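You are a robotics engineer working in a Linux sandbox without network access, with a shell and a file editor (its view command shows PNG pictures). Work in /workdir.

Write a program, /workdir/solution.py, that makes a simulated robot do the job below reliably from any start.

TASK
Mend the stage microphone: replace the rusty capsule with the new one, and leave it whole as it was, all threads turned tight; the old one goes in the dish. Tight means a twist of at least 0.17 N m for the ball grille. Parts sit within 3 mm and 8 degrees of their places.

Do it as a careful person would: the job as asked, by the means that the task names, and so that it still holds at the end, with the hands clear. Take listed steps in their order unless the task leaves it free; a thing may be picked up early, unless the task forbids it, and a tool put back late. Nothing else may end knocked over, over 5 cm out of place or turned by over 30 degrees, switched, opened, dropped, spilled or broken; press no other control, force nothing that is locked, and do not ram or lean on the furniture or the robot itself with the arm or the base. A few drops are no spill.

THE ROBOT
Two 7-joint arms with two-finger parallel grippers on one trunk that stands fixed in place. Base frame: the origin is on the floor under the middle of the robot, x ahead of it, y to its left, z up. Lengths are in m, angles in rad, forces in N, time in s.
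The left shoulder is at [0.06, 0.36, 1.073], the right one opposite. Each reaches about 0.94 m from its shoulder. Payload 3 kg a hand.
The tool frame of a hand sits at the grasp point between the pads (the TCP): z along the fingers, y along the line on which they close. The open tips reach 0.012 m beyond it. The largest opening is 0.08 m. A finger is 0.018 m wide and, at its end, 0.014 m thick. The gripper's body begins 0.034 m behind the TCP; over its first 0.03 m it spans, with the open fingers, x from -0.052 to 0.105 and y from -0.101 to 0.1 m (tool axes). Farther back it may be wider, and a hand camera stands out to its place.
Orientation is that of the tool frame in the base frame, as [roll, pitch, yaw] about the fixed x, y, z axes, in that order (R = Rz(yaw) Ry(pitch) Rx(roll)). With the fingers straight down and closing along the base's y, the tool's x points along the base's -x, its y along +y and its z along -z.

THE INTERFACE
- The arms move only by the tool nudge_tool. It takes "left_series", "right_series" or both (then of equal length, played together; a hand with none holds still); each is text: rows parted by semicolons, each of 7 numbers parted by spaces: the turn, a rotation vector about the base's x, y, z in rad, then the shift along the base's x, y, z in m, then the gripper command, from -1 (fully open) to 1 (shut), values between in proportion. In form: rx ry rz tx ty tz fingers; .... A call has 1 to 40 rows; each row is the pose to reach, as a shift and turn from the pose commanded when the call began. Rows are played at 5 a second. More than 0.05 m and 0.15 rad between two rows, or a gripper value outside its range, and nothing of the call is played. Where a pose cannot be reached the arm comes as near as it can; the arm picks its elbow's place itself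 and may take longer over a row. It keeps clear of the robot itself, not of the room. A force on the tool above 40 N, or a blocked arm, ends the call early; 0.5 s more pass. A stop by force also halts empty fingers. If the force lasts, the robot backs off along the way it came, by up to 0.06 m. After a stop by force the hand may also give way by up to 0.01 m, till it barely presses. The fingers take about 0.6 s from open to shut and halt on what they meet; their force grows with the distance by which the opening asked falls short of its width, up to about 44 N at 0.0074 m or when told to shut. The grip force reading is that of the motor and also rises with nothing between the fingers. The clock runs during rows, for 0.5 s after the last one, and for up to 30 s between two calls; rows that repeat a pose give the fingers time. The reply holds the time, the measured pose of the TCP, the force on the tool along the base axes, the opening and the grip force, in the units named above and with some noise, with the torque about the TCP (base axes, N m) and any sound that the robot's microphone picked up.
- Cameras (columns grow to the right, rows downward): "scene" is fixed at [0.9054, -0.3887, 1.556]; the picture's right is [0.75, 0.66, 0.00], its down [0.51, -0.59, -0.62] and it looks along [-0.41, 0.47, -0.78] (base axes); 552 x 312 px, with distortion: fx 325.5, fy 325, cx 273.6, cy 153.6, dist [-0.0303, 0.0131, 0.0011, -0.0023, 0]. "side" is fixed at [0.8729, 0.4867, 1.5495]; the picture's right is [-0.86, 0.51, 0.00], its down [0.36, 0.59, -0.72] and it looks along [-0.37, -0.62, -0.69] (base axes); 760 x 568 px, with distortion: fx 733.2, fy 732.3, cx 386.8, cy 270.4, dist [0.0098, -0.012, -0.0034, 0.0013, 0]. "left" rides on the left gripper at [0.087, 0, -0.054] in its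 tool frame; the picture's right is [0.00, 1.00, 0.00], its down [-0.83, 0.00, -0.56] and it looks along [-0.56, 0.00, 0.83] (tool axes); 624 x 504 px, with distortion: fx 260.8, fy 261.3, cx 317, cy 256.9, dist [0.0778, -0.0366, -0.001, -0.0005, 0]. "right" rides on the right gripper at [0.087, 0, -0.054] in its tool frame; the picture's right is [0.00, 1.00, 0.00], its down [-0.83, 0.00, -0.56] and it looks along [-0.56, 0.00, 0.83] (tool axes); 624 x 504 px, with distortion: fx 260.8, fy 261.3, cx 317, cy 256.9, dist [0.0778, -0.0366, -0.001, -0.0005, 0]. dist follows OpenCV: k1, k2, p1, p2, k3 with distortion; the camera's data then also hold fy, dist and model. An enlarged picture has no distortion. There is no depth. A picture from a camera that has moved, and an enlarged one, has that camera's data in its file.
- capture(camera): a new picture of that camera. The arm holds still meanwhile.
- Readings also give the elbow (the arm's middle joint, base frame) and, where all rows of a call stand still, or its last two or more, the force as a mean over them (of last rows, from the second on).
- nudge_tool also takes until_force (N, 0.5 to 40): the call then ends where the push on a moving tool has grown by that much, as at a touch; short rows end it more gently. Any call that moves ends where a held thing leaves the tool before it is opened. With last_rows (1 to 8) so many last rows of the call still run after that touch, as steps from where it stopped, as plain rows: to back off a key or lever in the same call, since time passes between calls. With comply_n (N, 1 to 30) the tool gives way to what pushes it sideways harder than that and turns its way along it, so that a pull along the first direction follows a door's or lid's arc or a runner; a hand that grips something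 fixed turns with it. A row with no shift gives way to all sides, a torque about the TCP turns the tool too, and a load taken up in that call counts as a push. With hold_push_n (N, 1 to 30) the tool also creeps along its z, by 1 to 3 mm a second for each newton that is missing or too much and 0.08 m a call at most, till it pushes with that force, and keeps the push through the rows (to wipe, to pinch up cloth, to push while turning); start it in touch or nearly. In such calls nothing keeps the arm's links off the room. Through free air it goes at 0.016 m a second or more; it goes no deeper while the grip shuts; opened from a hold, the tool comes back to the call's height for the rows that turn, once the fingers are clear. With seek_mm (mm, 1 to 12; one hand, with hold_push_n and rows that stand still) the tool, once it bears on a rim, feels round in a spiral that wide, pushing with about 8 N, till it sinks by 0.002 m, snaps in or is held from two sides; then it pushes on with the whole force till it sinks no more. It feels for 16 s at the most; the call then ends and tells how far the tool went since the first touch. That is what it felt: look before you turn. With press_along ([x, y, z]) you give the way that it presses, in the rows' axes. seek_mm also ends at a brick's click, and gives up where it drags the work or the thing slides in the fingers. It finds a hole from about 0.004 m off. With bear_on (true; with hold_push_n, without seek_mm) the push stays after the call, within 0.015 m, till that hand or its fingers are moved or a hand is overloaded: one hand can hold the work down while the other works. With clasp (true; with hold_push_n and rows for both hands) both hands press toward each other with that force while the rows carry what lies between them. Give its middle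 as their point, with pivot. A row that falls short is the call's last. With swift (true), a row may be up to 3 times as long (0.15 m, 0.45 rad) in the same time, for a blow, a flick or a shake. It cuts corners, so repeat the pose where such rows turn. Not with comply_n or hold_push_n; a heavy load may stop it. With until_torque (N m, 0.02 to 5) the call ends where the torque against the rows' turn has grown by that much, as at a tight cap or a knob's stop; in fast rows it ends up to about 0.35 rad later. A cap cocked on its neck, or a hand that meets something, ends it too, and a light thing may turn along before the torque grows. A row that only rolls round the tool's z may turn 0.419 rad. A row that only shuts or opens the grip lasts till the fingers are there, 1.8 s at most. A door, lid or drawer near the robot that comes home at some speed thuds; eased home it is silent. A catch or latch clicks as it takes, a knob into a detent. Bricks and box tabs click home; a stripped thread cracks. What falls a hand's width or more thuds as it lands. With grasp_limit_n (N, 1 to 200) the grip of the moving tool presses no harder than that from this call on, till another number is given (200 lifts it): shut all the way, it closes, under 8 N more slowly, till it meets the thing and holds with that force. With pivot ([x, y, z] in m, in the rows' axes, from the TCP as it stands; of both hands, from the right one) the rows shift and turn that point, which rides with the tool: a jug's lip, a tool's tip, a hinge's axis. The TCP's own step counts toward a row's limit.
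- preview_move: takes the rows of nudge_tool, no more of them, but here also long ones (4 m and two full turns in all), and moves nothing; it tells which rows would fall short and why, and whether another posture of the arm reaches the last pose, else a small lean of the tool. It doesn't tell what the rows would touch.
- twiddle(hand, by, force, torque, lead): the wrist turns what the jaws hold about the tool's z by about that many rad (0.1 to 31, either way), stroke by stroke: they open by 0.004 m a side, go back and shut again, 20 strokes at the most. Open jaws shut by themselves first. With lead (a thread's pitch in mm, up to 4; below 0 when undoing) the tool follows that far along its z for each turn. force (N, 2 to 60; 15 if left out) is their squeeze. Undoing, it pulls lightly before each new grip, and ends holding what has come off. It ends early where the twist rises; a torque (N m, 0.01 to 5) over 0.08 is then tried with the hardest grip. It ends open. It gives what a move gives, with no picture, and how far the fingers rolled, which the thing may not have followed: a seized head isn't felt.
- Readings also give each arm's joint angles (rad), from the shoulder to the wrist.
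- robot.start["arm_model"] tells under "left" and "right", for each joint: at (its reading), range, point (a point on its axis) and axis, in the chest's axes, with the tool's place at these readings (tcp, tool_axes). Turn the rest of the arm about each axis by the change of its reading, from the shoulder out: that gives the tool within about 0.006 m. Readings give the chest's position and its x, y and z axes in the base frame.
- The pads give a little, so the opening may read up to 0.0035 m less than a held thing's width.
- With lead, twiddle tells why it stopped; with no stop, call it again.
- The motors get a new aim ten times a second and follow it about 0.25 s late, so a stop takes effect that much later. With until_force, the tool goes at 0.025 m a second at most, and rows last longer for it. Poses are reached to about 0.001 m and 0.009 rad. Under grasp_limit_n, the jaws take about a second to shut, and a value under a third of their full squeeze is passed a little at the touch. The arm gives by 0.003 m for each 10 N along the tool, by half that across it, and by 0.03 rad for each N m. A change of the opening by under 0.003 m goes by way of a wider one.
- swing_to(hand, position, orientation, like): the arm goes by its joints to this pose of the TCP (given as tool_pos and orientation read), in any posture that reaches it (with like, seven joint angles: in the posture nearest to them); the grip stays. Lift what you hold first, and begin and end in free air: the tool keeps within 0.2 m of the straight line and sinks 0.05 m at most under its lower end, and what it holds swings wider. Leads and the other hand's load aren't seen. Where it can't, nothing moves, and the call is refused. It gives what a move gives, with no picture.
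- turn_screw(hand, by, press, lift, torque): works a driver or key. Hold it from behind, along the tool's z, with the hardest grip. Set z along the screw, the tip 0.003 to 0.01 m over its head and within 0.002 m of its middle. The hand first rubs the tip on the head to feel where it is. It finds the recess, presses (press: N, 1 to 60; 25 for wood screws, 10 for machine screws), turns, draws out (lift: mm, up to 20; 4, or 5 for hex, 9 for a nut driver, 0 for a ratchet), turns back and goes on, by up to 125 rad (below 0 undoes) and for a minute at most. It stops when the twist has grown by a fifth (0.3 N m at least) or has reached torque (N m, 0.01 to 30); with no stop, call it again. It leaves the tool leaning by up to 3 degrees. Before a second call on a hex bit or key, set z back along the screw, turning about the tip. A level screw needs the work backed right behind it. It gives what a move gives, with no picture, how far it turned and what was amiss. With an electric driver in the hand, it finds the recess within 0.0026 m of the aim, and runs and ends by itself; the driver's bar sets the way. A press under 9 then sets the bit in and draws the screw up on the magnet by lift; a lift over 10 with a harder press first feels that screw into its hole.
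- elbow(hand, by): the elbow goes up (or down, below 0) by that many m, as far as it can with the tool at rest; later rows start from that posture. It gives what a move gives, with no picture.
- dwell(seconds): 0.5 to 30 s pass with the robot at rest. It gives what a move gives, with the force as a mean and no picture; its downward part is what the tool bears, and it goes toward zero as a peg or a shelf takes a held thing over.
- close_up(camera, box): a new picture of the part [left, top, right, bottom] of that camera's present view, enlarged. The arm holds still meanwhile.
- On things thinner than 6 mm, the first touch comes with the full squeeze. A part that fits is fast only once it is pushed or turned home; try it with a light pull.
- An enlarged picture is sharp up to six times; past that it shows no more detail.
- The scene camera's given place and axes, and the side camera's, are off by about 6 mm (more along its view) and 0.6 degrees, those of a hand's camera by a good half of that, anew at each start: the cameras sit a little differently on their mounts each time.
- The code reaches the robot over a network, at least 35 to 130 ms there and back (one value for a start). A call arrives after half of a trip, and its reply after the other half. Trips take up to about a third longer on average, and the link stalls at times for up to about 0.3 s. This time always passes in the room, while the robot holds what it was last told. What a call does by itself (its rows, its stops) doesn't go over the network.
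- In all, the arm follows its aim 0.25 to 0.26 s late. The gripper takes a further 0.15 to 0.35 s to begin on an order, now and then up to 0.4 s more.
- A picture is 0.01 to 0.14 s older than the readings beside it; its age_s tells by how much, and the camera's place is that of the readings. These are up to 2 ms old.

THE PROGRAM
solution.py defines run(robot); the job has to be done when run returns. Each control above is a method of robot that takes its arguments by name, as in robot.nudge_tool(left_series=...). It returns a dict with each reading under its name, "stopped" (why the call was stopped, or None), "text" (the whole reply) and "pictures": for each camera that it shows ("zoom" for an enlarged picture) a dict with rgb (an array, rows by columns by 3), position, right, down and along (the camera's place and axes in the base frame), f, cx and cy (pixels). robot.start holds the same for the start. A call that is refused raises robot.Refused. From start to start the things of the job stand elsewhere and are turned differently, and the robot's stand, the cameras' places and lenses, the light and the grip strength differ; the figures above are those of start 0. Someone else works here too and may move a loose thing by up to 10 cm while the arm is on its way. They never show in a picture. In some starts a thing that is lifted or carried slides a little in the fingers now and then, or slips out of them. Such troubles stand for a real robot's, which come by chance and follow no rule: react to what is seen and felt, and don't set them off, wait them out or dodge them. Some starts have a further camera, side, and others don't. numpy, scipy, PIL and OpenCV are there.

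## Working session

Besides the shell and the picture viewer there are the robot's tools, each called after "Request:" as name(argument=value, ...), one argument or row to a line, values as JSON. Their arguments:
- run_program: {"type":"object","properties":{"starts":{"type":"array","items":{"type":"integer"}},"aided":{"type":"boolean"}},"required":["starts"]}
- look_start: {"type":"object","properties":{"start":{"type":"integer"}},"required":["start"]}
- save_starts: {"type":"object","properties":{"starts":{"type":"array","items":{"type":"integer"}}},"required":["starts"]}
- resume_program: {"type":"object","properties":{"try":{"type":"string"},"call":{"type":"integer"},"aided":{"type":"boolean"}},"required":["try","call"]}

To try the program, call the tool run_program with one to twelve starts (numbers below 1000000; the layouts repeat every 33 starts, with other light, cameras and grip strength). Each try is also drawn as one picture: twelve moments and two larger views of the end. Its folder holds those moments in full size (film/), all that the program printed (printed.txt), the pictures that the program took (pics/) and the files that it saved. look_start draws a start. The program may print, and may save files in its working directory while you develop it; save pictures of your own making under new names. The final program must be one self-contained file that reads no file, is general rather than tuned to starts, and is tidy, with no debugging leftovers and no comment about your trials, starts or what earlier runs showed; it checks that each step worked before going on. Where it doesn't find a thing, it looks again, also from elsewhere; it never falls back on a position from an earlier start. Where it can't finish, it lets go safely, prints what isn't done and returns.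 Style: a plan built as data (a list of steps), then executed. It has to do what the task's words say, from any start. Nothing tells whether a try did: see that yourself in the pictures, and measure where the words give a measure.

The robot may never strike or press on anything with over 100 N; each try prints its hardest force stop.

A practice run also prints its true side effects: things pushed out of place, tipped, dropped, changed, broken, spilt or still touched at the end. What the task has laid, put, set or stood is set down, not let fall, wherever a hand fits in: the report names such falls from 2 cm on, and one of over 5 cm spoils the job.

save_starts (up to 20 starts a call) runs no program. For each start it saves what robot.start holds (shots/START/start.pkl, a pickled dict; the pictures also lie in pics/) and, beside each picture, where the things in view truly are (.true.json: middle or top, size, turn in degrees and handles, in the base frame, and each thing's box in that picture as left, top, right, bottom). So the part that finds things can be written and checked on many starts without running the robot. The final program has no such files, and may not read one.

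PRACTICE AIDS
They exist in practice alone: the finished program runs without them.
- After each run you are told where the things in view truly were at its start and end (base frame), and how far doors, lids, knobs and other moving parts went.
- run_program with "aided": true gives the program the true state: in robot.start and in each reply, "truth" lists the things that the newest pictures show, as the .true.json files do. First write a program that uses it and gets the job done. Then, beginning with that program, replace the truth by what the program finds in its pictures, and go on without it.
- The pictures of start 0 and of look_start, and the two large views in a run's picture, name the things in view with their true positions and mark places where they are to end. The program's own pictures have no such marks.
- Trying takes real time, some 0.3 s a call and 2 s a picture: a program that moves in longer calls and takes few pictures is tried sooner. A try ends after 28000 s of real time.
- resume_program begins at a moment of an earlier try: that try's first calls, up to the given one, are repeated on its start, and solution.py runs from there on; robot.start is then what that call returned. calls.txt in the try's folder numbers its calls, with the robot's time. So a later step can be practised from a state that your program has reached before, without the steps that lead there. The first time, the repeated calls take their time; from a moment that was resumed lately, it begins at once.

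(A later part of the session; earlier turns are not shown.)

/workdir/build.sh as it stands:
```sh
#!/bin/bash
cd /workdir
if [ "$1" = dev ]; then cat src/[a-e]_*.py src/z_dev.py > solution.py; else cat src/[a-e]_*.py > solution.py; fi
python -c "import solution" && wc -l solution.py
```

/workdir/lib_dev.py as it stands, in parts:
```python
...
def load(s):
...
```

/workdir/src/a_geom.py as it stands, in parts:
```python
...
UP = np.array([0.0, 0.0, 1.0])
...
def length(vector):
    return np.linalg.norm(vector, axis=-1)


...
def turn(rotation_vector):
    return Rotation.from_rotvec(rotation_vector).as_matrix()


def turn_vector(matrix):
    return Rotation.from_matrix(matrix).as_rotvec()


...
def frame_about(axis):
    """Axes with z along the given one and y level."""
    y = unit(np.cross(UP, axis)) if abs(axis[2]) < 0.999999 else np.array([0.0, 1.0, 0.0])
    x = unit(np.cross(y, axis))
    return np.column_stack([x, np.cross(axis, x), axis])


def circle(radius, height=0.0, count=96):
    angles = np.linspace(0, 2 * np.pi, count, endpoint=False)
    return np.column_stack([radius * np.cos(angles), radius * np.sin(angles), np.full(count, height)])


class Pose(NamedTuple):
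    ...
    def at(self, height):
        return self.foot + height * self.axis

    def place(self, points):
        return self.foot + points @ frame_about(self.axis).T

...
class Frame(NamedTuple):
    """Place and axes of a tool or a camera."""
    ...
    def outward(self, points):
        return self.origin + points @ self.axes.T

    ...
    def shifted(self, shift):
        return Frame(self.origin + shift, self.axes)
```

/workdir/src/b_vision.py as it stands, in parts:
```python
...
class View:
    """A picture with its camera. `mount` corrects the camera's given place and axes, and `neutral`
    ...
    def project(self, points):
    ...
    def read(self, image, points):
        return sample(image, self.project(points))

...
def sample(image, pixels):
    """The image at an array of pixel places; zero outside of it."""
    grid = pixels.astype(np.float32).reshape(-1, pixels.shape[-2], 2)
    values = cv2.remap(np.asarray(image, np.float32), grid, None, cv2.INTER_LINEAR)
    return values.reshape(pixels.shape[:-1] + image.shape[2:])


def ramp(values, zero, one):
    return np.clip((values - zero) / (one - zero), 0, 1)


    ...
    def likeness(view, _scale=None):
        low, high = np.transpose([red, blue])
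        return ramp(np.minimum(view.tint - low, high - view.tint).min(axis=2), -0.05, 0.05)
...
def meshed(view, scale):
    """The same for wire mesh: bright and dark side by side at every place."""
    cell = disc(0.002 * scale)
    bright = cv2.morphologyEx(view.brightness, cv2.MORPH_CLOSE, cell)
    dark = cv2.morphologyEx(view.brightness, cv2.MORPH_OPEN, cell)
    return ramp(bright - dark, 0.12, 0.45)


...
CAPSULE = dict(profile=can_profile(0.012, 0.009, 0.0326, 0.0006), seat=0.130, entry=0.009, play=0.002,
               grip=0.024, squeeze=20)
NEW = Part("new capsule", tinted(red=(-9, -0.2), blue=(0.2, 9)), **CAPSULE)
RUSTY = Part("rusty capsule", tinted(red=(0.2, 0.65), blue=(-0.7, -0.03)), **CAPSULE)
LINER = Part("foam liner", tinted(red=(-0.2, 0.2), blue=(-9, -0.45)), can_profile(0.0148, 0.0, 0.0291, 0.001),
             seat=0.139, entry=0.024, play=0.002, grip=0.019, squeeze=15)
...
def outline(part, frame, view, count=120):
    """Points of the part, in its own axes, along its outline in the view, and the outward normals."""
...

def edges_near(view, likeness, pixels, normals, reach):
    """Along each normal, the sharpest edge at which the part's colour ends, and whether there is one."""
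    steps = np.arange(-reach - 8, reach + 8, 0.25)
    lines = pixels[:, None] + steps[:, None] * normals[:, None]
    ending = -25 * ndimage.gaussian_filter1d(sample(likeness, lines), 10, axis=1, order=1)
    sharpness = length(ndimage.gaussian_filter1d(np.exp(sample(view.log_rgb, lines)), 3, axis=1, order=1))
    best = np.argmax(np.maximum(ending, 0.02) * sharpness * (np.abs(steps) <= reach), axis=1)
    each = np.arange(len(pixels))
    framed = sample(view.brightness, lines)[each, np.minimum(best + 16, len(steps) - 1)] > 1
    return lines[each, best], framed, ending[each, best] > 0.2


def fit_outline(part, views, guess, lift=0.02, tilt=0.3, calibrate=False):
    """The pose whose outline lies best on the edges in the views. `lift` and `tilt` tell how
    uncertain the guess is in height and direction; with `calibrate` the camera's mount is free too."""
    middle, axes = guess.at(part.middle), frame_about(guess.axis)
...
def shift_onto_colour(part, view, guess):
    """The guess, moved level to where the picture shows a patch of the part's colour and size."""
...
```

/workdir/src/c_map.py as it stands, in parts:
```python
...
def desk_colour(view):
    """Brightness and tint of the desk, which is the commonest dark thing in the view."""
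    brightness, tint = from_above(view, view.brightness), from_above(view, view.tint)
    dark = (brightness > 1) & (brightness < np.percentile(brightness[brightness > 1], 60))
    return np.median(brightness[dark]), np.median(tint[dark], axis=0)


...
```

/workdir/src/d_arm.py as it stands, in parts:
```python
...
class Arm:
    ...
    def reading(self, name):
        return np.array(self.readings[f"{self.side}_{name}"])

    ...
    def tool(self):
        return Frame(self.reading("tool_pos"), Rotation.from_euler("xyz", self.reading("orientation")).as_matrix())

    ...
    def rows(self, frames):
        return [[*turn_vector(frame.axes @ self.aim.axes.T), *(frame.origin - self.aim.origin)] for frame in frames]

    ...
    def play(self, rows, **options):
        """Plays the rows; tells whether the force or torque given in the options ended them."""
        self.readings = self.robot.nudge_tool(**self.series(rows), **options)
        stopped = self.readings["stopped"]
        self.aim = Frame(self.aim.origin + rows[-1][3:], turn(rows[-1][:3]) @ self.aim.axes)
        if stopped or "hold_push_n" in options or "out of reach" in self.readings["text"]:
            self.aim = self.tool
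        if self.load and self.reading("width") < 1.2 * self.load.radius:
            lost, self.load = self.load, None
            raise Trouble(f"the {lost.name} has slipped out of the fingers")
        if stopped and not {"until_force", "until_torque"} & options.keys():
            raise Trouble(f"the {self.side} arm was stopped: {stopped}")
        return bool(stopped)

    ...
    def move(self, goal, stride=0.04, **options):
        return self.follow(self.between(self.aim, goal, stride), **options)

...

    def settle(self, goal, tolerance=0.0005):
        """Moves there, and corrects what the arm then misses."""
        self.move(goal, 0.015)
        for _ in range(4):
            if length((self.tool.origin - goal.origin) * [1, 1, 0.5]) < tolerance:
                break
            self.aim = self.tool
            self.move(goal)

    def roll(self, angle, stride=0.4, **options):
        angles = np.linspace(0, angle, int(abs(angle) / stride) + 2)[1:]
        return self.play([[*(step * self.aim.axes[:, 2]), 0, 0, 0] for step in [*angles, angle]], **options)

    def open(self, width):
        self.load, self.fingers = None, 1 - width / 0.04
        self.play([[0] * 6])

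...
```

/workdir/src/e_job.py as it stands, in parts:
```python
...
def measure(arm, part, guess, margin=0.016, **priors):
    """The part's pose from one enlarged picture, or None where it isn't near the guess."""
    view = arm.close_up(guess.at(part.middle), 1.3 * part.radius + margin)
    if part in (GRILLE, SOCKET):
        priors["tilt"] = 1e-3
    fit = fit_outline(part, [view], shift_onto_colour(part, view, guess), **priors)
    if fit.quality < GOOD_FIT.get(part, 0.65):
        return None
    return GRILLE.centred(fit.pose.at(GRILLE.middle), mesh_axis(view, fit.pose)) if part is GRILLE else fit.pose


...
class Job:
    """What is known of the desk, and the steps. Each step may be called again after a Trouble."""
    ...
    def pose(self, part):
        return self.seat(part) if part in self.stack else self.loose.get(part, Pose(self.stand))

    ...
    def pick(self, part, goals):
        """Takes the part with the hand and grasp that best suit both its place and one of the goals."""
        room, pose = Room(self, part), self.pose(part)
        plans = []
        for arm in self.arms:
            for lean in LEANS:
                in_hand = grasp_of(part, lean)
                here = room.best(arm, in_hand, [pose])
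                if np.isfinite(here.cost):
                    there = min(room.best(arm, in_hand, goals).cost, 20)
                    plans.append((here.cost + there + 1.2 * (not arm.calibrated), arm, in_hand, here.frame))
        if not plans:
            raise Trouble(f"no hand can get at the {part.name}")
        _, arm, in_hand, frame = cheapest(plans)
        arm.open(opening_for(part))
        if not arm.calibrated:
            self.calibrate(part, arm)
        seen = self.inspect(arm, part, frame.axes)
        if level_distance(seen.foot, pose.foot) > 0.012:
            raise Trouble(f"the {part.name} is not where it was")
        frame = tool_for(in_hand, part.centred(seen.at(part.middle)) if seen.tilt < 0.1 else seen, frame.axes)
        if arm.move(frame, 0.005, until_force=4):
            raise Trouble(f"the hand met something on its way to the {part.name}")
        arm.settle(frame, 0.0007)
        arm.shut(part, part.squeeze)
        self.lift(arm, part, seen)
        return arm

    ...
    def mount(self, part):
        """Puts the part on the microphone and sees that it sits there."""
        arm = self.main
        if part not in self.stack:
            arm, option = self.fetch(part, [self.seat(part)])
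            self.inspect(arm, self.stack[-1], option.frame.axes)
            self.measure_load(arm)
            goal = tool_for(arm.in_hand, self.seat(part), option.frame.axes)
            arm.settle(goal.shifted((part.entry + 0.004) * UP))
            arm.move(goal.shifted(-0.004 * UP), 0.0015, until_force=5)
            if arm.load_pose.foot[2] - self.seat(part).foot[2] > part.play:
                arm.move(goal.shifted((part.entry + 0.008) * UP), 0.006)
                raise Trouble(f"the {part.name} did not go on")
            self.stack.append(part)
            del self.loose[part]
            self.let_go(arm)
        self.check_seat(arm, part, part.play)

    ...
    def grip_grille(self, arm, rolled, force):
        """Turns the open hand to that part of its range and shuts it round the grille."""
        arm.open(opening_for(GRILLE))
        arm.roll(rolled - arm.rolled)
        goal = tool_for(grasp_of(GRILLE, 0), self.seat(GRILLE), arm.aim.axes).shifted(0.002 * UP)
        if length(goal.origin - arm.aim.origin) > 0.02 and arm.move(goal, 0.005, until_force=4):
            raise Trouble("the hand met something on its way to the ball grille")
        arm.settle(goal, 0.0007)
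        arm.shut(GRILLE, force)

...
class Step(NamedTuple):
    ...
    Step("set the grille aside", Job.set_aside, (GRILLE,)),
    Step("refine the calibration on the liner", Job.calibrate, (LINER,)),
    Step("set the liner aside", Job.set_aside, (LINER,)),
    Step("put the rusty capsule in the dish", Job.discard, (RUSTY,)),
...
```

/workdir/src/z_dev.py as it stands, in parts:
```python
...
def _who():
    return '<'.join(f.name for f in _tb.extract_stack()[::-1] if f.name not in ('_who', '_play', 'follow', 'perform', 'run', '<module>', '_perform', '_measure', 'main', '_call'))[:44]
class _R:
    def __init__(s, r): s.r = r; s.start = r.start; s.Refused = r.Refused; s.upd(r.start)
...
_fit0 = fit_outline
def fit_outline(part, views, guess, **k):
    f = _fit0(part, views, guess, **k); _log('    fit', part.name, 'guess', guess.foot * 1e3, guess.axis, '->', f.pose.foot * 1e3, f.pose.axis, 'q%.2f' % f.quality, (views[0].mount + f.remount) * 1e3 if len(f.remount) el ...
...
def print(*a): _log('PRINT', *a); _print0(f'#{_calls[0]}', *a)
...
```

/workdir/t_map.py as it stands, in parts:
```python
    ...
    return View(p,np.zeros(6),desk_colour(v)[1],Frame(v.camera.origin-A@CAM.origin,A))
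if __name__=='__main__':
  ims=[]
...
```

```bash
cd /workdir; cut -c1-250 runs/013_start0/log.txt | sed -E 's/ MIC .*//; s/ +/ /g; s/q\[[^]]*\]//' | head -150 | cut -c1-210
```

```text
STEP find the microphone, the new capsule and the dish call 0 cpu0
 #1 t2.2 l travel<park<survey<_run_code<_run_module_as_ n8 p[ 459.8 331. 1201.6] err[-0.2 0.8 -1.3] F[ 0.1 -0.6 -0.7] Mz-0.02 w0.0801  
 #2 t4.3 r travel<park<survey<_run_code<_run_module_as_ n8 p[ 458.8 -330. 1202. ] err[-1.2 -0.2 -0.9] F[-0.7 -0.1 -1.8] Mz0.01 w0.08  
 #3 view 1 left look
 #4 view 2 right look
 #5 view 3 right close_up
 fit new capsule guess [873.05 382.99 750. ] [0. 0. 1.] -> [873.07 380.41 750.2 ] [0.08 0.1 0.99] q0.23 
 MEASURE search<survey<_run_code<_run_module_as_main new capsule None TRUE [778. 54. 766.] z0.75 tilt0 yaw-133.0
 #6 view 4 left close_up
 fit new capsule guess [804.1 254.72 750. ] [0. 0. 1.] -> [817.86 253.4 752.75] [-0.49 0.09 0.87] q0.10 
 MEASURE search<survey<_run_code<_run_module_as_main new capsule None TRUE [778. 54. 766.] z0.75 tilt0 yaw-133.0
 #7 view 5 right close_up
 fit new capsule guess [770.46 48.92 750. ] [0. 0. 1.] -> [772.84 51.42 747.86] [0. 0.01 1. ] q1.00 
 MEASURE search<survey<_run_code<_run_module_as_main new capsule [772.91 51.59 764.16] z747.9 tilt0.6 TRUE [778. 54. 766.] z0.75 tilt0 yaw-133.0
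STEP calibrate the hand camera on the grille call 7 cpu1
 #8 t8.6 l travel<inspect<calibrate<_run_code<_run_modu n13 p[657. 87.7 973.8] err[1. 0.7 0.8] F[0. 0.4 0.6] Mz0.0 w0.0801  
 #9 view 6 left close_up
 fit ball grille guess [649.7 91.05 880. ] [0. 0. 1.] -> [651.51 90.54 878.77] [-0. 0. 1.] q0.73 
 MEASURE inspect<calibrate<_run_code<_run_module_as_m ball grille [651.53 90.53 905.77] z878.8 tilt1.1 TRUE [649. 92. 907.] z0.88 tilt0 yaw-50.0
 #10 t12.2 l travel<calibrate<_run_code<_run_module_as_ma n14 p[651.5 91.1 976.1] err[-0.01 0.56 -0.67] F[ 0.6 0.4 -0.5] Mz0.03 w0.0801  
 #11 view 7 left close_up
 #12 t15.6 l travel<calibrate<_run_code<_run_module_as_ma n14 p[ 651.1 91.1 1046.4] err[-0.41 0.56 -0.37] F[0.2 0.5 0.4] Mz0.0 w0.0801  
 #13 view 8 left close_up
 #14 t19.2 l travel<calibrate<_run_code<_run_module_as_ma n15 p[651.2 90.2 966.5] err[-0.31 -0.34 -0.27] F[ 0.1 0.8 -0.4] Mz0.01 w0.0801  
 #15 view 9 left close_up
 #16 t22.7 l travel<calibrate<_run_code<_run_module_as_ma n14 p[ 650.8 91. 1027. ] err[-0.71 0.46 0.23] F[-0.4 -1. 0. ] Mz0.01 w0.0801  
 #17 view 10 left close_up
 fit ball grille guess [650.24 92.27 878.77] [-0.02 0.01 1. ] -> [650.37 93.42 878.58] [-0.01 0.01 1. ] q0.78 
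 fit ball grille guess [652.79 89.59 878.77] [-0.02 0.01 1. ] -> [652.42 89.81 880.1 ] [-0.02 0.01 1. ] q0.73 
 fit ball grille guess [649.36 89.14 878.77] [-0.02 0.01 1. ] -> [648.58 87.86 878.84] [-0.01 0.01 1. ] q0.69 
 fit ball grille guess [646.68 91.08 878.77] [-0.02 0.01 1. ] -> [646.19 91.88 878.57] [-0.01 0.01 1. ] q0.75 
 fit ball grille guess [649.39 90.74 879.02] [-0.02 0.01 1. ] -> [649.34 90.73 879.72] [-0.01 0.01 1. ] q0.71 [-0.9 -0.31 -2.88 9.57 1.43 1.43]
STEP unscrew the grille call 17 cpu3
 #18 t28.6 l travel<inspect<unscrew<_run_code<_run_module n20 p[649.5 91.6 999.9] err[ 0.01 0.67 -0.63] F[-1.8 0.2 -0.6] Mz0.01 w0.0801  
 #19 t30.4 l travel<inspect<unscrew<_run_code<_run_module n6 p[649.9 91.1 973.8] err[0.84 0.09 0.8 ] F[ 0.3 -0.4 0.4] Mz0.01 w0.0801  
 #20 view 11 left close_up
 fit ball grille guess [647.9 91.38 880. ] [0. 0. 1.] -> [648.57 91.42 879.97] [-0. 0. 1.] q0.76 
 MEASURE inspect<unscrew<_run_code<_run_module_as_mai ball grille [648.58 91.42 906.97] z880.0 tilt0.5 TRUE [649. 92. 907.] z0.88 tilt0 yaw-50.0
 #21 t31.6 l open<grip_grille<unscrew<_run_code<_run_modu n1 p[649.9 91.2 973.7] err[0.84 0.19 0.7 ] F[-1. 0.5 -0.3] Mz0.0 w0.0681  
 #22 t34.1 l roll<grip_grille<unscrew<_run_code<_run_modu n10 p[649.2 91.2 973.1] err[0.14 0.19 0.1 ] F[ 0.4 -0.9 0.7] Mz0.03 w0.0681  
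 #23 t37.5 l move<grip_grille<unscrew<_run_code<_run_modu n14 p[648.8 91.4 910.2] err[ 0.23 -0.02 0.2 ] F[0.1 0. 0.1] Mz0.04 w0.0681  {'until_force': 4} 
 #24 t38.4 l move<settle<grip_grille<unscrew<_run_code<_r n2 p[648.9 91.5 910.1] err[0.33 0.08 0.1 ] F[ 0.4 -0.3 -0.3] Mz-0.02 w0.0681  
 #25 t40.1 l shut<grip_grille<unscrew<_run_code<_run_modu n1 p[648.9 91.5 910.1] err[0.33 0.08 0.1 ] F[-0.1 0.1 0. ] Mz0.02 w0.0508  {'grasp_limit_n': 200} 
 #26 t41.9 l move<unscrew<_run_code<_run_module_as_main n6 p[648.9 91.5 910.1] err[0.33 0.08 4.6 ] F[-3.4 1.8 10.2] Mz0.02 w0.0508  
 #27 t44.6 l roll<unscrew<_run_code<_run_module_as_main n11 p[649. 91.8 910.2] err[0.43 0.38 4.7 ] F[-1.2 3.3 9.5] Mz-0.05 w0.0508  
 #28 t46.0 l move<unscrew<_run_code<_run_module_as_main n4 p[649. 91.8 910.2] err[0. 0. 0.] F[-0.2 0.6 0.6] Mz0.02 w0.0508  
 #29 t48.9 l roll<unscrew<_run_code<_run_module_as_main n12 p[648.7 91.6 911.2] err[-0.3 -0.2 1. ] F[-1.7 -2.1 1.6] Mz-0.04 w0.0508  
 >> nudge_tool stopped in row 6 (left hand): the force on the tool changed by as much as was asked; the commanded pose now lies on the row's line, as far along as the tool got
 #30 t50.7 l move<unscrew<_run_code<_run_module_as_main n13 p[648.7 91.6 911.2] err[-0.3 -0.2 -6. ] F[ 1.7 -2.6 -1. ] Mz-0.02 w0.0508  {'until_force': 4} 
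 #31 t51.7 l move<unscrew<_run_code<_run_module_as_main n2 p[648.6 91.7 911.2] err[-0.1 0.1 0. ] F[ 1.8 -2.2 0.2] Mz0.0 w0.0508  
 #32 t52.8 l open<grip_grille<unscrew<_run_code<_run_modu n1 p[648. 92.5 911.3] err[-0.7 0.9 0.1] F[-0.5 0.1 -0.8] Mz0.01 w0.0677  
 #33 t56.2 l roll<grip_grille<unscrew<_run_code<_run_modu n14 p[649.2 92.5 911.6] err[0.5 0.9 0.4] F[ 0.2 -0.9 0.5] Mz0.01 w0.0677  
 #34 t57.1 l move<settle<grip_grille<unscrew<_run_code<_r n2 p[648.8 91.8 910.6] err[0.23 0.38 0.6 ] F[-1.2 -0.6 -0.6] Mz-0.03 w0.0677  
 #35 t58.9 l shut<grip_grille<unscrew<_run_code<_run_modu n1 p[648.9 91.9 910.6] err[0.33 0.48 0.6 ] F[ 0.8 0.3 -0.4] Mz-0.03 w0.0505  {'grasp_limit_n': 25} 
 #36 t62.0 l roll<unscrew<_run_code<_run_module_as_main n13 p[649. 91.9 911.3] err[0.43 0.48 1.3 ] F[-1. -1.1 0.5] Mz0.05 w0.0505  
 >> nudge_tool stopped in row 5 (left hand): the force on the tool changed by as much as was asked; the commanded pose now lies on the row's line, as far along as the tool got
 #37 t63.5 l move<unscrew<_run_code<_run_module_as_main n13 p[649. 91.9 911.3] err[ 0.43 0.48 -5.7 ] F[0.5 0.1 0. ] Mz0.05 w0.0505  {'until_force': 4} 
 #38 t64.4 l move<unscrew<_run_code<_run_module_as_main n2 p[649. 91.9 911.3] err[0. 0. 0.] F[-0.1 0.2 0.2] Mz0.03 w0.0505  
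 #39 t65.4 l open<grip_grille<unscrew<_run_code<_run_modu n1 p[649. 91.9 911.3] err[0. 0. 0.] F[ 0.9 1. -0.6] Mz-0.03 w0.0676  
 #40 t68.5 l roll<grip_grille<unscrew<_run_code<_run_modu n13 p[648.8 92.3 910.6] err[-0.2 0.4 -0.7] F[0.2 0.3 0.3] Mz0.0 w0.0676  
 #41 t69.5 l move<settle<grip_grille<unscrew<_run_code<_r n2 p[648.9 91.3 909.2] err[ 0.33 -0.12 -0.8 ] F[-0.3 -0.4 -0.6] Mz0.01 w0.0676  
 #42 t71.4 l shut<grip_grille<unscrew<_run_code<_run_modu n1 p[649.2 91.8 909.1] err[ 0.63 0.38 -0.9 ] F[2.6 1.1 0.4] Mz-0.01 w0.0501  {'grasp_limit_n': 25} 
 #43 t74.6 l roll<unscrew<_run_code<_run_module_as_main n13 p[648.9 91.8 910.1] err[0.33 0.38 0.1 ] F[2.2 2.4 0.3] Mz0.03 w0.0499  
 >> nudge_tool stopped in row 6 (left hand): the force on the tool changed by as much as was asked; the commanded pose now lies on the row's line, as far along as the tool got
 #44 t76.4 l move<unscrew<_run_code<_run_module_as_main n13 p[648.9 91.8 910.1] err[ 0.33 0.38 -6.9 ] F[ 0.3 0.8 -0.1] Mz0.02 w0.0499  {'until_force': 4} 
 #45 t77.3 l move<unscrew<_run_code<_run_module_as_main n2 p[648.9 91.8 910.1] err[0. 0. 0.] F[ 0.2 -0.5 -0.3] Mz0.03 w0.0499  
 #46 t78.5 l open<grip_grille<unscrew<_run_code<_run_modu n1 p[648.9 91.7 910.1] err[ 0. -0.1 0. ] F[-0.6 1. 0.4] Mz0.0 w0.0678  
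 #47 t81.7 l roll<grip_grille<unscrew<_run_code<_run_modu n13 p[649. 91.8 910.7] err[0.1 0. 0.6] F[0.6 0.4 0.6] Mz0.01 w0.0678  
 #48 t82.6 l move<settle<grip_grille<unscrew<_run_code<_r n2 p[648.3 91.3 911. ] err[-0.27 -0.12 1. ] F[1. 0.6 0.4] Mz-0.02 w0.0678  
 #49 t84.3 l shut<grip_grille<unscrew<_run_code<_run_modu n1 p[648.8 91.9 910.6] err[0.23 0.48 0.6 ] F[1.7 1.3 0.2] Mz-0.02 w0.0499  {'grasp_limit_n': 25} 
 #50 t87.5 l roll<unscrew<_run_code<_run_module_as_main n13 p[649. 91.4 911.5] err[ 0.43 -0.02 1.5 ] F[-0.7 3.5 2.9] Mz0.0 w0.0499  
 #51 t90.6 l move<unscrew<_run_code<_run_module_as_main n13 p[648.3 91.4 917.2] err[-0.27 -0.02 0.2 ] F[ 0.4 -0.6 -1.1] Mz0.0 w0.0499  {'until_force': 4} 
 #52 t93.0 l move<lift<unscrew<_run_code<_run_module_as_m n9 p[648.9 91.6 963.7] err[0.33 0.18 0.7 ] F[-0.5 0.2 -1.3] Mz-0.01 w0.0499  [649. 92. 962.] z0.935 tilt0 yaw-30.0
STEP set the grille aside call 52 cpu3
 #53 t97.8 l travel<set_down<set_aside<_run_code<_run_mod n20 p[610.2 240.6 813.6] err[-0.8 0.6 0.6] F[-0.7 0.5 -0.1] Mz-0.01 w0.0499  [610. 241. 812.] z0.785 tilt0 yaw-133.0
 #54 view 12 left close_up
 fit ball grille guess [608.73 240.96 785.6 ] [-0. 0. 1.] -> [610.57 239.75 784.79] [-0. 0. 1.] q0.82 
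 MEASURE measure_load<set_down<set_aside<_run_code<_r ball grille [610.51 239.79 811.79] z784.8 tilt0.8 TRUE [610. 241. 812.] z0.785 tilt0 yaw-133.0
 #55 t99.9 l move<set_down<set_aside<_run_code<_run_modul n7 p[609.8 240.8 785.9] err[-0.9 0.01 1.08] F[-0.3 0.4 0.1] Mz0.0 w0.0499  {'until_force': 4} [610. 241. 784.] z0.757 tilt0 yaw-133.0
 >> nudge_tool stopped in row 11 (left hand): the force on the tool changed by as much as was asked; the commanded pose now lies on the row's line, as far along as the tool got
 #56 t102.6 l move<set_down<set_aside<_run_code<_run_modul n14 p[610.3 239.7 778.5] err[-0.4 -1.09 5.68] F[-0.2 0.1 -0.1] Mz0.0 w0.0499  {'until_force': 3} [610. 240. 777.] z0.75 tilt0 yaw-133.0
 #57 t103.8 l open<let_go<set_down<set_aside<_run_code<_ru n1 p[610.3 239.7 778.5] err[0. 0. 0.] F[-0.1 0.5 -0.9] Mz0.03 w0.0679  
 #58 t105.3 l move<let_go<set_down<set_aside<_run_code<_ru n5 p[610.4 240.4 823.3] err[ 0.1 0.7 -0.2] F[-0.2 0.6 -0.3] Mz0.01 w0.0679  
STEP refine the calibration on the liner call 58 cpu4
 #59 t108.1 l travel<inspect<calibrate<_run_code<_run_modu n11 p[648.6 90.4 967.9] err[ 0.03 -1.02 -0.65] F[-0.4 -0.2 -0.1] Mz0.0 w0.0679  
 #60 view 13 left close_up
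 fit foam liner guess [648.21 90.94 889. ] [0. 0. 1.] -> [648.86 90.45 888.64] [-0. 0. 1.] q0.89 
 MEASURE inspect<calibrate<_run_code<_run_module_as_m foam liner [648.8 90.49 903.19] z888.6 tilt0.3 TRUE [648. 91. 904.] z0.889 tilt0 yaw-50.0
 #61 t111.6 l travel<calibrate<_run_code<_run_module_as_ma n14 p[648.6 91.8 973.1] err[-0.2 1.31 -0.09] F[-0.5 0. -0.6] Mz0.0 w0.0679  
 #62 view 14 left close_up
 #63 t115.0 l travel<calibrate<_run_code<_run_module_as_ma n14 p[ 649.1 91.5 1043.4] err[0.3 1.01 0.21] F[ 0.2 0.1 -0.7] Mz0.02 w0.0679  
 #64 view 15 left close_up
 #65 t118.6 l travel<calibrate<_run_code<_run_module_as_ma n15 p[647.8 91. 963.7] err[-1. 0.51 0.51] F[ 0.1 -0.1 0.2] Mz-0.03 w0.0679  
 #66 view 16 left close_up
 #67 t122.0 l travel<calibrate<_run_code<_run_module_as_ma n14 p[ 648.7 91.3 1022.7] err[-0.1 0.81 -0.49] F[0.2 0. 0.1] Mz-0.01 w0.0679  
 #68 view 17 left close_up
 fit foam liner guess [648.66 90.2 888.64] [-0. 0. 1.] -> [648.71 90.44 888.59] [-0. 0. 1.] q0.92 
 fit foam liner guess [648.17 90.44 888.64] [-0. 0. 1.] -> [648.45 90.45 888.59] [-0. 0. 1.] q0.92 
 fit foam liner guess [648.73 89.93 888.64] [-0. 0. 1.] -> [648.62 90.31 888.39] [0. 0. 1.] q1.00 
 fit foam liner guess [649.02 89.96 888.64] [-0. 0. 1.] -> [648.31 90.04 888.19] [-0. 0. 1.] q0.98 
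 fit foam liner guess [648.52 90.31 888.44] [-0. 0. 1.] -> [648.47 90.24 887.56] [ 0. -0. 1.] q0.86 [-0.65 -0.64 -2.32 9.91 -0.63 0.68]
STEP set the liner aside call 68 cpu5
 #69 t126.0 l open<pick<fetch<set_aside<_run_code<_run_mod n1 p[ 648.7 91.3 1022.6] err[-0.1 0.81 -0.59] F[0.2 0.5 0.3] Mz-0.01 w0.0509  
 #70 t130.6 l travel<inspect<pick<fetch<set_aside<_run_cod n20 p[647.7 90.6 994.7] err[-0.8 0.37 -0.3 ] F[ 0.2 -0.1 -0.1] Mz0.0 w0.0461  
 #71 t131.6 l travel<inspect<pick<fetch<set_aside<_run_cod n2 p[648.3 90.1 967.4] err[-0.2 -0.13 -1.15] F[ 0.4 0.4 -0.4] Mz0.01 w0.0461  
 #72 view 18 left close_up
 fit foam liner guess [647.92 91.83 889. ] [0. 0. 1.] -> [648.5 90.35 887.93] [-0. 0.01 1. ] q0.95 
 MEASURE inspect<pick<fetch<set_aside<_run_code<_run_ foam liner [648.5 90.43 902.48] z887.9 tilt0.3 TRUE [648. 91. 904.] z0.889 tilt0 yaw-50.0
 #73 t135.1 l move<pick<fetch<set_aside<_run_code<_run_mod n14 p[648.5 91. 907.4] err[0. 0.57 0.47] F[-0.2 -0.1 -0.8] Mz0.01 w0.0461  {'until_force': 4} 
 #74 t136.0 l move<settle<pick<fetch<set_aside<_run_code<_ n2 p[648.5 91. 907.4] err[0. 0.57 0.47] F[-0.5 -0.4 -0.9] Mz0.0 w0.0461  
 #75 t138.2 l shut<pick<fetch<set_aside<_run_code<_run_mod n1 p[648.5 91. 907.4] err[0. 0.57 0.47] F[0.4 0.4 0.1] Mz0.0 w0.0294  {'grasp_limit_n': 15} 
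 #76 t140.1 l move<lift<pick<fetch<set_aside<_run_code<_ru n7 p[649.1 90.7 938.4] err[ 0.6 0.27 -0.53] F[-0.5 0.8 0.3] Mz0.01 w0.0294  [649. 91. 934.] z0.92 tilt0 yaw-50.0
 #77 t143.7 l travel<set_down<set_aside<_run_code<_run_mod n15 p[610.8 341.5 803.5] err[-0.08 1.98 -0.98] F[0.5 0.9 0.1] Mz0.01 w0.0294  [611. 342. 800.] z0.785 tilt1 yaw-37.0
 #78 view 19 left close_up
 fit foam liner guess [611.25 340.96 784.02] [ 0.01 -0. 1. ] -> [610.94 341.09 784.14] [ 0.01 -0.01 1. ] q0.90 
 MEASURE measure_load<set_down<set_aside<_run_code<_r foam liner [611.1 340.95 798.69] z784.1 tilt0.8 TRUE [611. 342. 800.] z0.785 tilt1 yaw-37.0
 #79 t145.8 l move<set_down<set_aside<_run_code<_run_modul n7 p[610.1 340.7 775.7] err[-0.55 1.11 0.35] F[ 0.7 -0.1 -0.5] Mz-0.02 w0.0294  {'until_force': 4} [610. 341. 772.] z0.757 tilt0 yaw-37.0
 >> nudge_tool stopped in row 9 (left hand): the force on the tool changed by as much as was asked; the commanded pose now lies on the row's line, as far along as the tool got
 #80 t148.1 l move<set_down<set_aside<_run_code<_run_modul n14 p[610.5 340.4 768.4] err[-0.15 0.81 5.05] F[-0.4 -0.1 -0.2] Mz0.0 w0.0294  {'until_force': 3} [610. 341. 765.] z0.75 tilt0 yaw-37.0
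 #81 t149.2 l open<let_go<set_down<set_aside<_run_code<_ru n1 p[610.4 340.4 768.3] err[-0.1 0. -0.1] F[ 0. -0.5 -0.4] Mz-0.01 w0.0453  
 #82 t150.8 l move<let_go<set_down<set_aside<_run_code<_ru n5 p[610.7 341.5 813.2] err[ 0.2 1.1 -0.2] F[-0.3 -0.4 0.3] Mz0.0 w0.0453  
STEP put the rusty capsule in the dish call 82 cpu6
 #83 t152.5 l open<pick<fetch<discard<_run_code<_run_modul n1 p[610.7 341.4 813.1] err[ 0.2 1. -0.3] F[ 0.2 -0.3 0.8] Mz-0.01 w0.0423  
 #84 t155.9 l travel<inspect<pick<fetch<discard<_run_code< n14 p[638.5 95.1 967.2] err[-0.22 -0.98 2.39] F[0.3 0.3 0.3] Mz-0.02 w0.04  
 #85 view 20 left close_up
 fit rusty capsule guess [648.31 90.47 880. ] [0. 0. 1.] -> [649.51 90.09 878.72] [ 0.01 -0. 1. ] q0.99 
 MEASURE inspect<pick<fetch<discard<_run_code<_run_mo rusty capsule [649.63 90.08 895.02] z878.7 tilt0.4 TRUE [649. 91. 897.] z0.88 tilt0 yaw-50.0
 #86 t159.4 l move<pick<fetch<discard<_run_code<_run_modul n14 p[650.4 91. 902.6] err[ 0.74 0.93 -0.12] F[ 0.1 -0.1 -0.6] Mz0.01 w0.04  {'until_force': 4} 
 #87 t160.3 l move<settle<pick<fetch<discard<_run_code<_ru n2 p[650.4 90.9 902.8] err[0.74 0.83 0.08] F[ 0.2 -0.2 0.9] Mz0.0 w0.04  
 #88 t161.3 l move<settle<pick<fetch<discard<_run_code<_ru n2 p[648.8 89.4 902.4] err[-0.86 -0.67 -0.32] F[0.1 0.2 0.1] Mz-0.02 w0.04  
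 #89 t162.2 l move<settle<pick<fetch<discard<_run_code<_ru n2 p[650.4 89.6 902.5] err[ 0.74 -0.47 -0.22] F[-0.1 0.2 -0.8] Mz-0.03 w0.04  
 #90 t163.2 l move<settle<pick<fetch<discard<_run_code<_ru n2 p[649.9 90.3 902.5] err[ 0.24 0.23 -0.22] F[ 1.1 0.4 -0.2] Mz0.01 w0.04  
 #91 t165.1 l shut<pick<fetch<discard<_run_code<_run_modul n1 p[649.9 90.7 903. ] err[0.24 0.63 0.28] F[1.3 2.3 1.6] Mz0.01 w0.0234  {'grasp_limit_n': 20} 
 #92 t166.5 l move<lift<pick<fetch<discard<_run_code<_run_ n4 p[649.2 90.3 920.2] err[-0.46 0.23 0.48] F[-0.4 -0.2 -0.6] Mz-0.01 w0.0234  [648. 91. 914.] z0.897 tilt0 yaw-50.0
 #93 t168.9 l travel<discard<_run_code<_run_module_as_main n9 p[672.8 -98.3 970.1] err[ 0.93 0.25 -0.04] F[ 0. 0.5 -0.1] Mz-0.01 w0.0234  [672. -98. 963.] z0.947 tilt1 yaw-51.0
 #94 view 21 left look
 #95 t171.2 l travel<set_down<discard<_run_code<_run_modul n8 p[ 706.5 -114.4 812.1] err[ 1.39 1.2 -1.18] F[-0.1 1.3 -0.3] Mz-0.01 w0.0234  [ 706. -114. 805.] z0.789 tilt1 yaw-51.0
 #96 view 22 left close_up
 fit rusty capsule guess [ 706.57 -115.05 788.25] [-0. 0. 1.] -> [ 707.2 -115.34 788.08] [-0.02 0.01 1. ] q0.65 
 MEASURE measure_load<set_down<discard<_run_code<_run rusty capsule None TRUE [ 706. -114. 805.] z0.789 tilt1 yaw-51.0
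PRINT While trying to put the rusty capsule in the dish: the rusty capsule can't be made out between the fingers.
 #97 t176.1 l travel<park<survey<_run_code<_run_module_as_ n20 p[ 459.6 330.6 1201.9] err[-0.4 0.4 -1. ] F[-0.4 -0.5 0.1] Mz0.01 w0.0234  [ 459. 331. 1195.] z1.178 tilt4 yaw-40.0
 #98 t176.8 l travel<park<survey<_run_code<_run_module_as_ n1 p[ 459.7 330.5 1201.8] err[-0.3 0.3 -1.1] F[-0.2 0.5 -0.3] Mz0.03 w0.0234  [ 459. 331. 1195.] z1.178 tilt4 yaw-40.0
 #99 view 23 left look
 #100 view 24 right look
 #101 view 25 left close_up
 fit new capsule guess [777.33 52.74 750. ] [0. 0. 1.] -> [777.02 52.54 749.51] [0. 0. 1.] q1.00 
 MEASURE search<survey<_run_code<_run_module_as_main new capsule [777.03 52.55 765.81] z749.5 tilt0.1 TRUE [778. 54. 766.] z0.75 tilt0 yaw-133.0
 #102 view 26 left close_up
 fit foam liner guess [608.83 338.55 750. ] [0. 0. 1.] -> [609.54 338.71 749.69] [-0. 0. 1.] q1.00 
```

```bash
cd /workdir; cat > dv.py <<'EOF'
import pickle,sys,glob,time
exec(''.join(open(f).read() for f in sorted(glob.glob('/workdir/src/[a-e]_*.py'))))
np.set_printoptions(precision=2,suppress=True,linewidth=200)
def lv(run,n):
    d=glob.glob(f'/workdir/runs/{run}*')[0]
    p,m,N,t,a=pickle.load(open(f'{d}/v{n:03d}.pkl','rb')); p['rgb']=cv2.imdecode(p['rgb'],1)
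    v=View(p,m,N,Frame(*t)); v.args=a; return v
def grey(a): return np.repeat(np.uint8(np.clip(a,0,1)*255)[...,None],3,2)
def bgr(v): return np.ascontiguousarray(v.picture['rgb'][...,::-1])
def sheet(ims,cols=3,w=520):
    ims=[cv2.resize(i,(w,w*503//624),interpolation=cv2.INTER_AREA) for i in ims]; ims+=[ims[0]*0]*(-len(ims)%cols)
    cv2.imwrite('/workdir/v/a.png',np.vstack([np.hstack(ims[k:k+cols]) for k in range(0,len(ims),cols)]))
def draw(part,v,pose):
    im=bgr(v); fr=Frame(pose.foot,frame_about(pose.axis)); P,n=outline(part,fr,v)
    for p in v.project(fr.outward(P)): cv2.circle(im,tuple(np.int32(np.round(p))),1,(0,255,0),-1)
    a,b=np.int32(v.project(np.array([pose.at(part.middle),pose.at(part.height)]))); cv2.arrowedLine(im,tuple(a),tuple(b),(255,0,255),1)
    return im
if __name__=='__main__':
    sheet([bgr(lv(sys.argv[1],int(n))) for n in sys.argv[2:]])
EOF
cat > lg.sh <<'EOF'
#!/bin/bash
# lg.sh run pattern
cat /workdir/runs/$1/log.txt | sed -E 's/<?_run_?[a-z_<]*//; s/ +/ /g; s/\[ /[/g' | grep -E "$2"
EOF
chmod +x lg.sh; ./lg.sh 013_start0 'view|fit' | tail -22 | cut -c1-150; ./lg.sh 013_start1 'view|fit' | sed -n 40,62p | cut -c1-150
python - <<'EOF'
from dv import *
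a=lv('013_start0',22); b=lv('013_start0',23); c=lv('013_start0',27); d=lv('013_start0',21)
sheet([bgr(a),grey(RUSTY.likeness(a)),bgr(d),bgr(b),grey(meshed(b,500)),bgr(c)])
EOF
```

```text
 #96 view 22 left close_up
 fit rusty capsule guess [706.57 -115.05 788.25] [-0. 0. 1.] -> [707.2 -115.34 788.08] [-0.02 0.01 1. ] q0.65 
 #99 view 23 left look
 #100 view 24 right look
 #101 view 25 left close_up
 fit new capsule guess [777.33 52.74 750. ] [0. 0. 1.] -> [777.02 52.54 749.51] [0. 0. 1.] q1.00 
 #102 view 26 left close_up
 fit foam liner guess [608.83 338.55 750. ] [0. 0. 1.] -> [609.54 338.71 749.69] [-0. 0. 1.] q1.00 
 #105 view 27 left look
 #106 view 28 right look
 #109 view 29 left look
 #110 view 30 right look
 #113 view 31 left look
 #114 view 32 right look
 #115 view 33 right close_up
 fit new capsule guess [770.53 48.92 750. ] [0. 0. 1.] -> [772.59 50.8 748.07] [0.01 0.01 1. ] q1.00 
 #116 view 34 left close_up
 fit foam liner guess [609.14 338.74 750. ] [0. 0. 1.] -> [609.4 338.82 749.63] [-0. 0. 1.] q1.00 
 #119 view 35 left look
 #120 view 36 right look
 #123 view 37 left look
 #124 view 38 right look
 fit rusty capsule guess [785.89 198.94 880. ] [0. 0. 1.] -> [787.23 198.37 878.17] [-0.01 0. 1. ] q0.99 
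 #104 view 21 left close_up
 fit rusty capsule guess [704.6 -16.37 782.86] [-0. 0. 1.] -> [701.41 -13.53 789.13] [-0.07 0.05 1. ] q0.39 
 #106 view 22 left look
 #107 view 23 right look
 #108 view 24 left close_up
 fit new capsule guess [785.68 43.17 750. ] [0. 0. 1.] -> [787.17 41.75 749.01] [-0. 0. 1.] q1.00 
 #109 view 25 left close_up
 fit foam liner guess [748.65 450.14 750. ] [0. 0. 1.] -> [749.72 450.28 749.21] [-0.01 -0. 1. ] q1.00 
 #112 view 26 left look
 #113 view 27 right look
 #116 view 28 left look
 #117 view 29 right look
 #120 view 30 left look
 #121 view 31 right look
 #122 view 32 left close_up
 fit new capsule guess [785.96 42.93 750. ] [0. 0. 1.] -> [787.39 41.48 749.1 ] [-0. 0. 1.] q1.00 
 #123 view 33 left close_up
 fit foam liner guess [749.42 450.52 750. ] [0. 0. 1.] -> [749.81 450.12 749.41] [-0. 0. 1.] q1.00 
 #126 view 34 left look
 #127 view 35 right look
 #130 view 36 left look
 #131 view 37 right look
```

View /workdir/v/a.png

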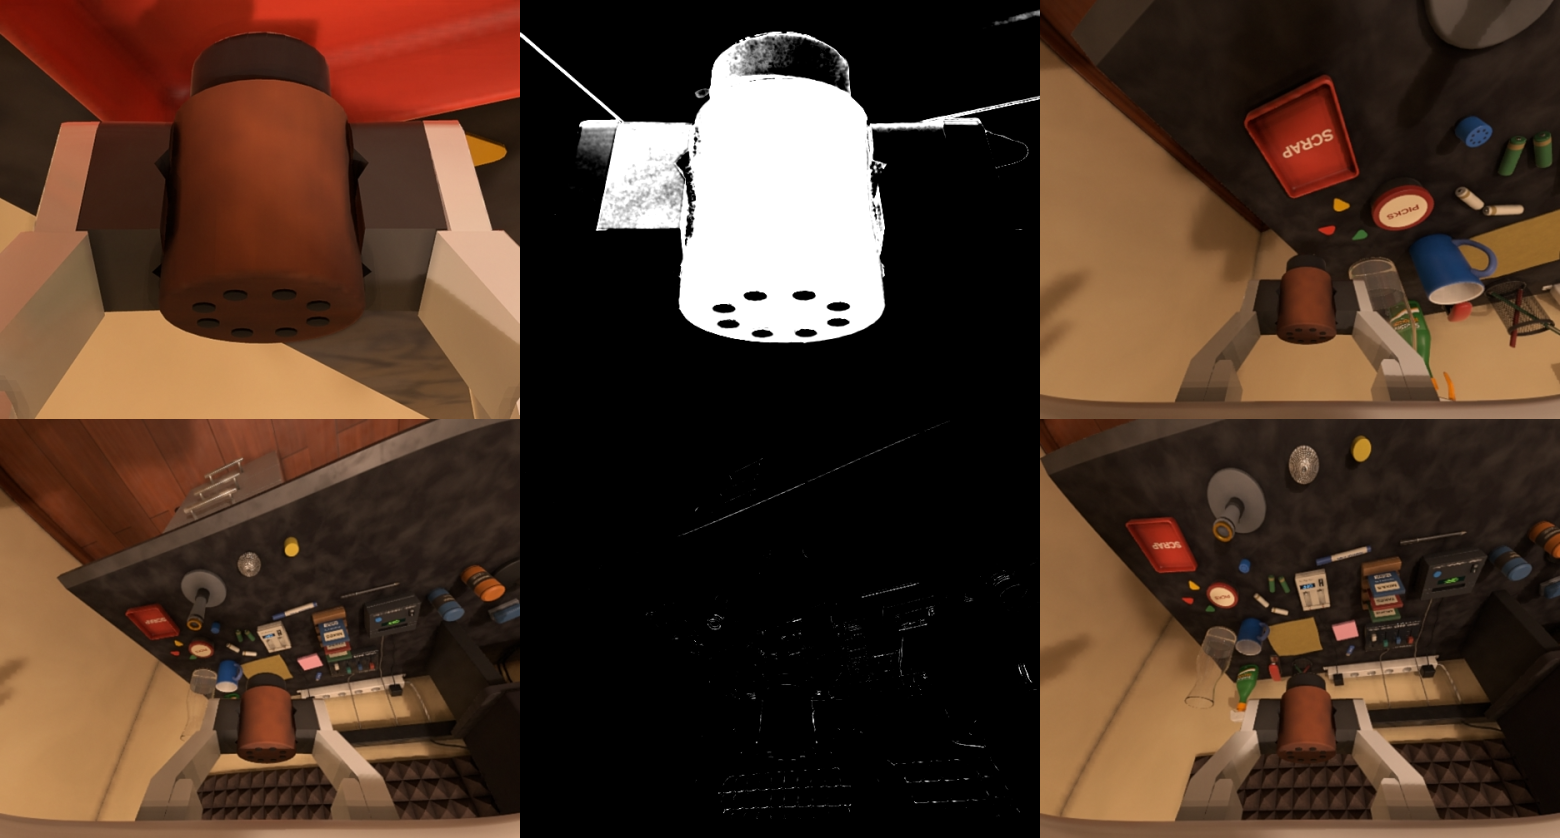

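```bash
cd /workdir; cat > ed.py <<'EOF'
import glob
def sub(old,new,count=1):
    hits=[f for f in sorted(glob.glob('/workdir/src/*.py')) if old in open(f).read()]
    n=sum(open(f).read().count(old) for f in hits)
    if n==0 or (count and n!=count): print('!! FAILED',n,repr(old[:70])); return
    for f in hits:
        s=open(f).read(); open(f,'w').write(s.replace(old,new))
def between(a,b,new):
    hits=[f for f in sorted(glob.glob('/workdir/src/*.py')) if a in open(f).read()]
    if len(hits)!=1: print('!! FAILED',len(hits),repr(a)); return
    s=open(hits[0]).read(); i=s.index(a); j=s.index(b,i+len(a)) if b else len(s); open(hits[0],'w').write(s[:i]+new+s[j:])
EOF
python - <<'EOF'
from ed import *
sub('''    """The same for wire mesh: bright and dark side by side at every place."""
''','''    """The same for wire mesh: bright and dark side by side, or from afar just a light grey."""
    if scale < 1500:
        return ramp(view.brightness - desk_colour(view)[0], 0.3, 0.8) * (length(view.tint) < 0.3)
''')
between('def edges_near','def fit_outline','''def edges_near(view, likeness, pixels, normals, reach):
    """Along each normal, the sharpest edge at which the part's colour ends; whether that is within
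    the picture; and whether it is a clear edge with that colour on its inner side."""
    steps = np.arange(-reach - 8, reach + 8, 0.25)
    lines = pixels[:, None] + steps[:, None] * normals[:, None]
    like, colours = sample(likeness, lines), sample(view.log_rgb, lines)
    ending = -25 * ndimage.gaussian_filter1d(like, 10, axis=1, order=1)
    sharpness = length(ndimage.gaussian_filter1d(np.exp(colours), 3, axis=1, order=1))
    best = np.argmax(np.maximum(ending, 0.02) * sharpness * (np.abs(steps) <= reach), axis=1)
    inner, edge, outer = ((np.arange(len(pixels)), best + shift) for shift in (-16, 0, 16))
    clear = (ending[edge] > 0.2) | (like[inner] > 0.5) & (length(colours[inner] - colours[outer]) > 0.3)
    return lines[edge], colours[outer].min(axis=1) > 1, clear


''')
between('    def settle(','    def roll(','')
between('        self.aim = Frame(self.aim.origin + rows[-1][3:]','        if self.load and','''        aim = Frame(self.aim.origin + rows[-1][3:], turn(rows[-1][:3]) @ self.aim.axes)
        # The rows count from the commanded pose, which isn't reported; the readings scatter about it.
        trust = 0.25 * (length(self.reading("force")) < 2)
        if stopped or "hold_push_n" in options or "out of reach" in self.readings["text"]:
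            trust = 1
        self.aim = Frame(aim.origin + trust * (self.tool.origin - aim.origin),
                         turn(trust * turn_vector(self.tool.axes @ aim.axes.T)) @ aim.axes)
''')
sub("        arm.settle(frame, 0.0007)\n","")
sub("arm.settle(goal.shifted((part.entry + 0.004) * UP))","arm.move(goal.shifted((part.entry + 0.004) * UP), 0.015)")
sub('''        if length(goal.origin - arm.aim.origin) > 0.02 and arm.move(goal, 0.005, until_force=4):''','''        if arm.move(goal, 0.005, until_force=4):''')
sub("        arm.settle(goal, 0.0007)\n","")
sub('''    fit = fit_outline(part, [view], shift_onto_colour(part, view, guess), **priors)
''','''    fit = max((fit_outline(part, [view], start, **priors) for start in (guess, shift_onto_colour(part, view, guess))),
              key=lambda each: each.quality)
''')
sub('''    Step("refine the calibration on the liner", Job.calibrate, (LINER,)),\n''','')
sub("grip=0.024, squeeze=20","grip=0.026, squeeze=20")
sub("""_who():
    return '<'.join(f.name for f in _tb.extract_stack()[::-1] if f.name not in""","""_who():
    return '<'.join(f.name for f in _tb.extract_stack()[::-1] if not f.name.startswith('_run') and f.name not in""")
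EOF
./build.sh dev
```

```text
1154 solution.py
```

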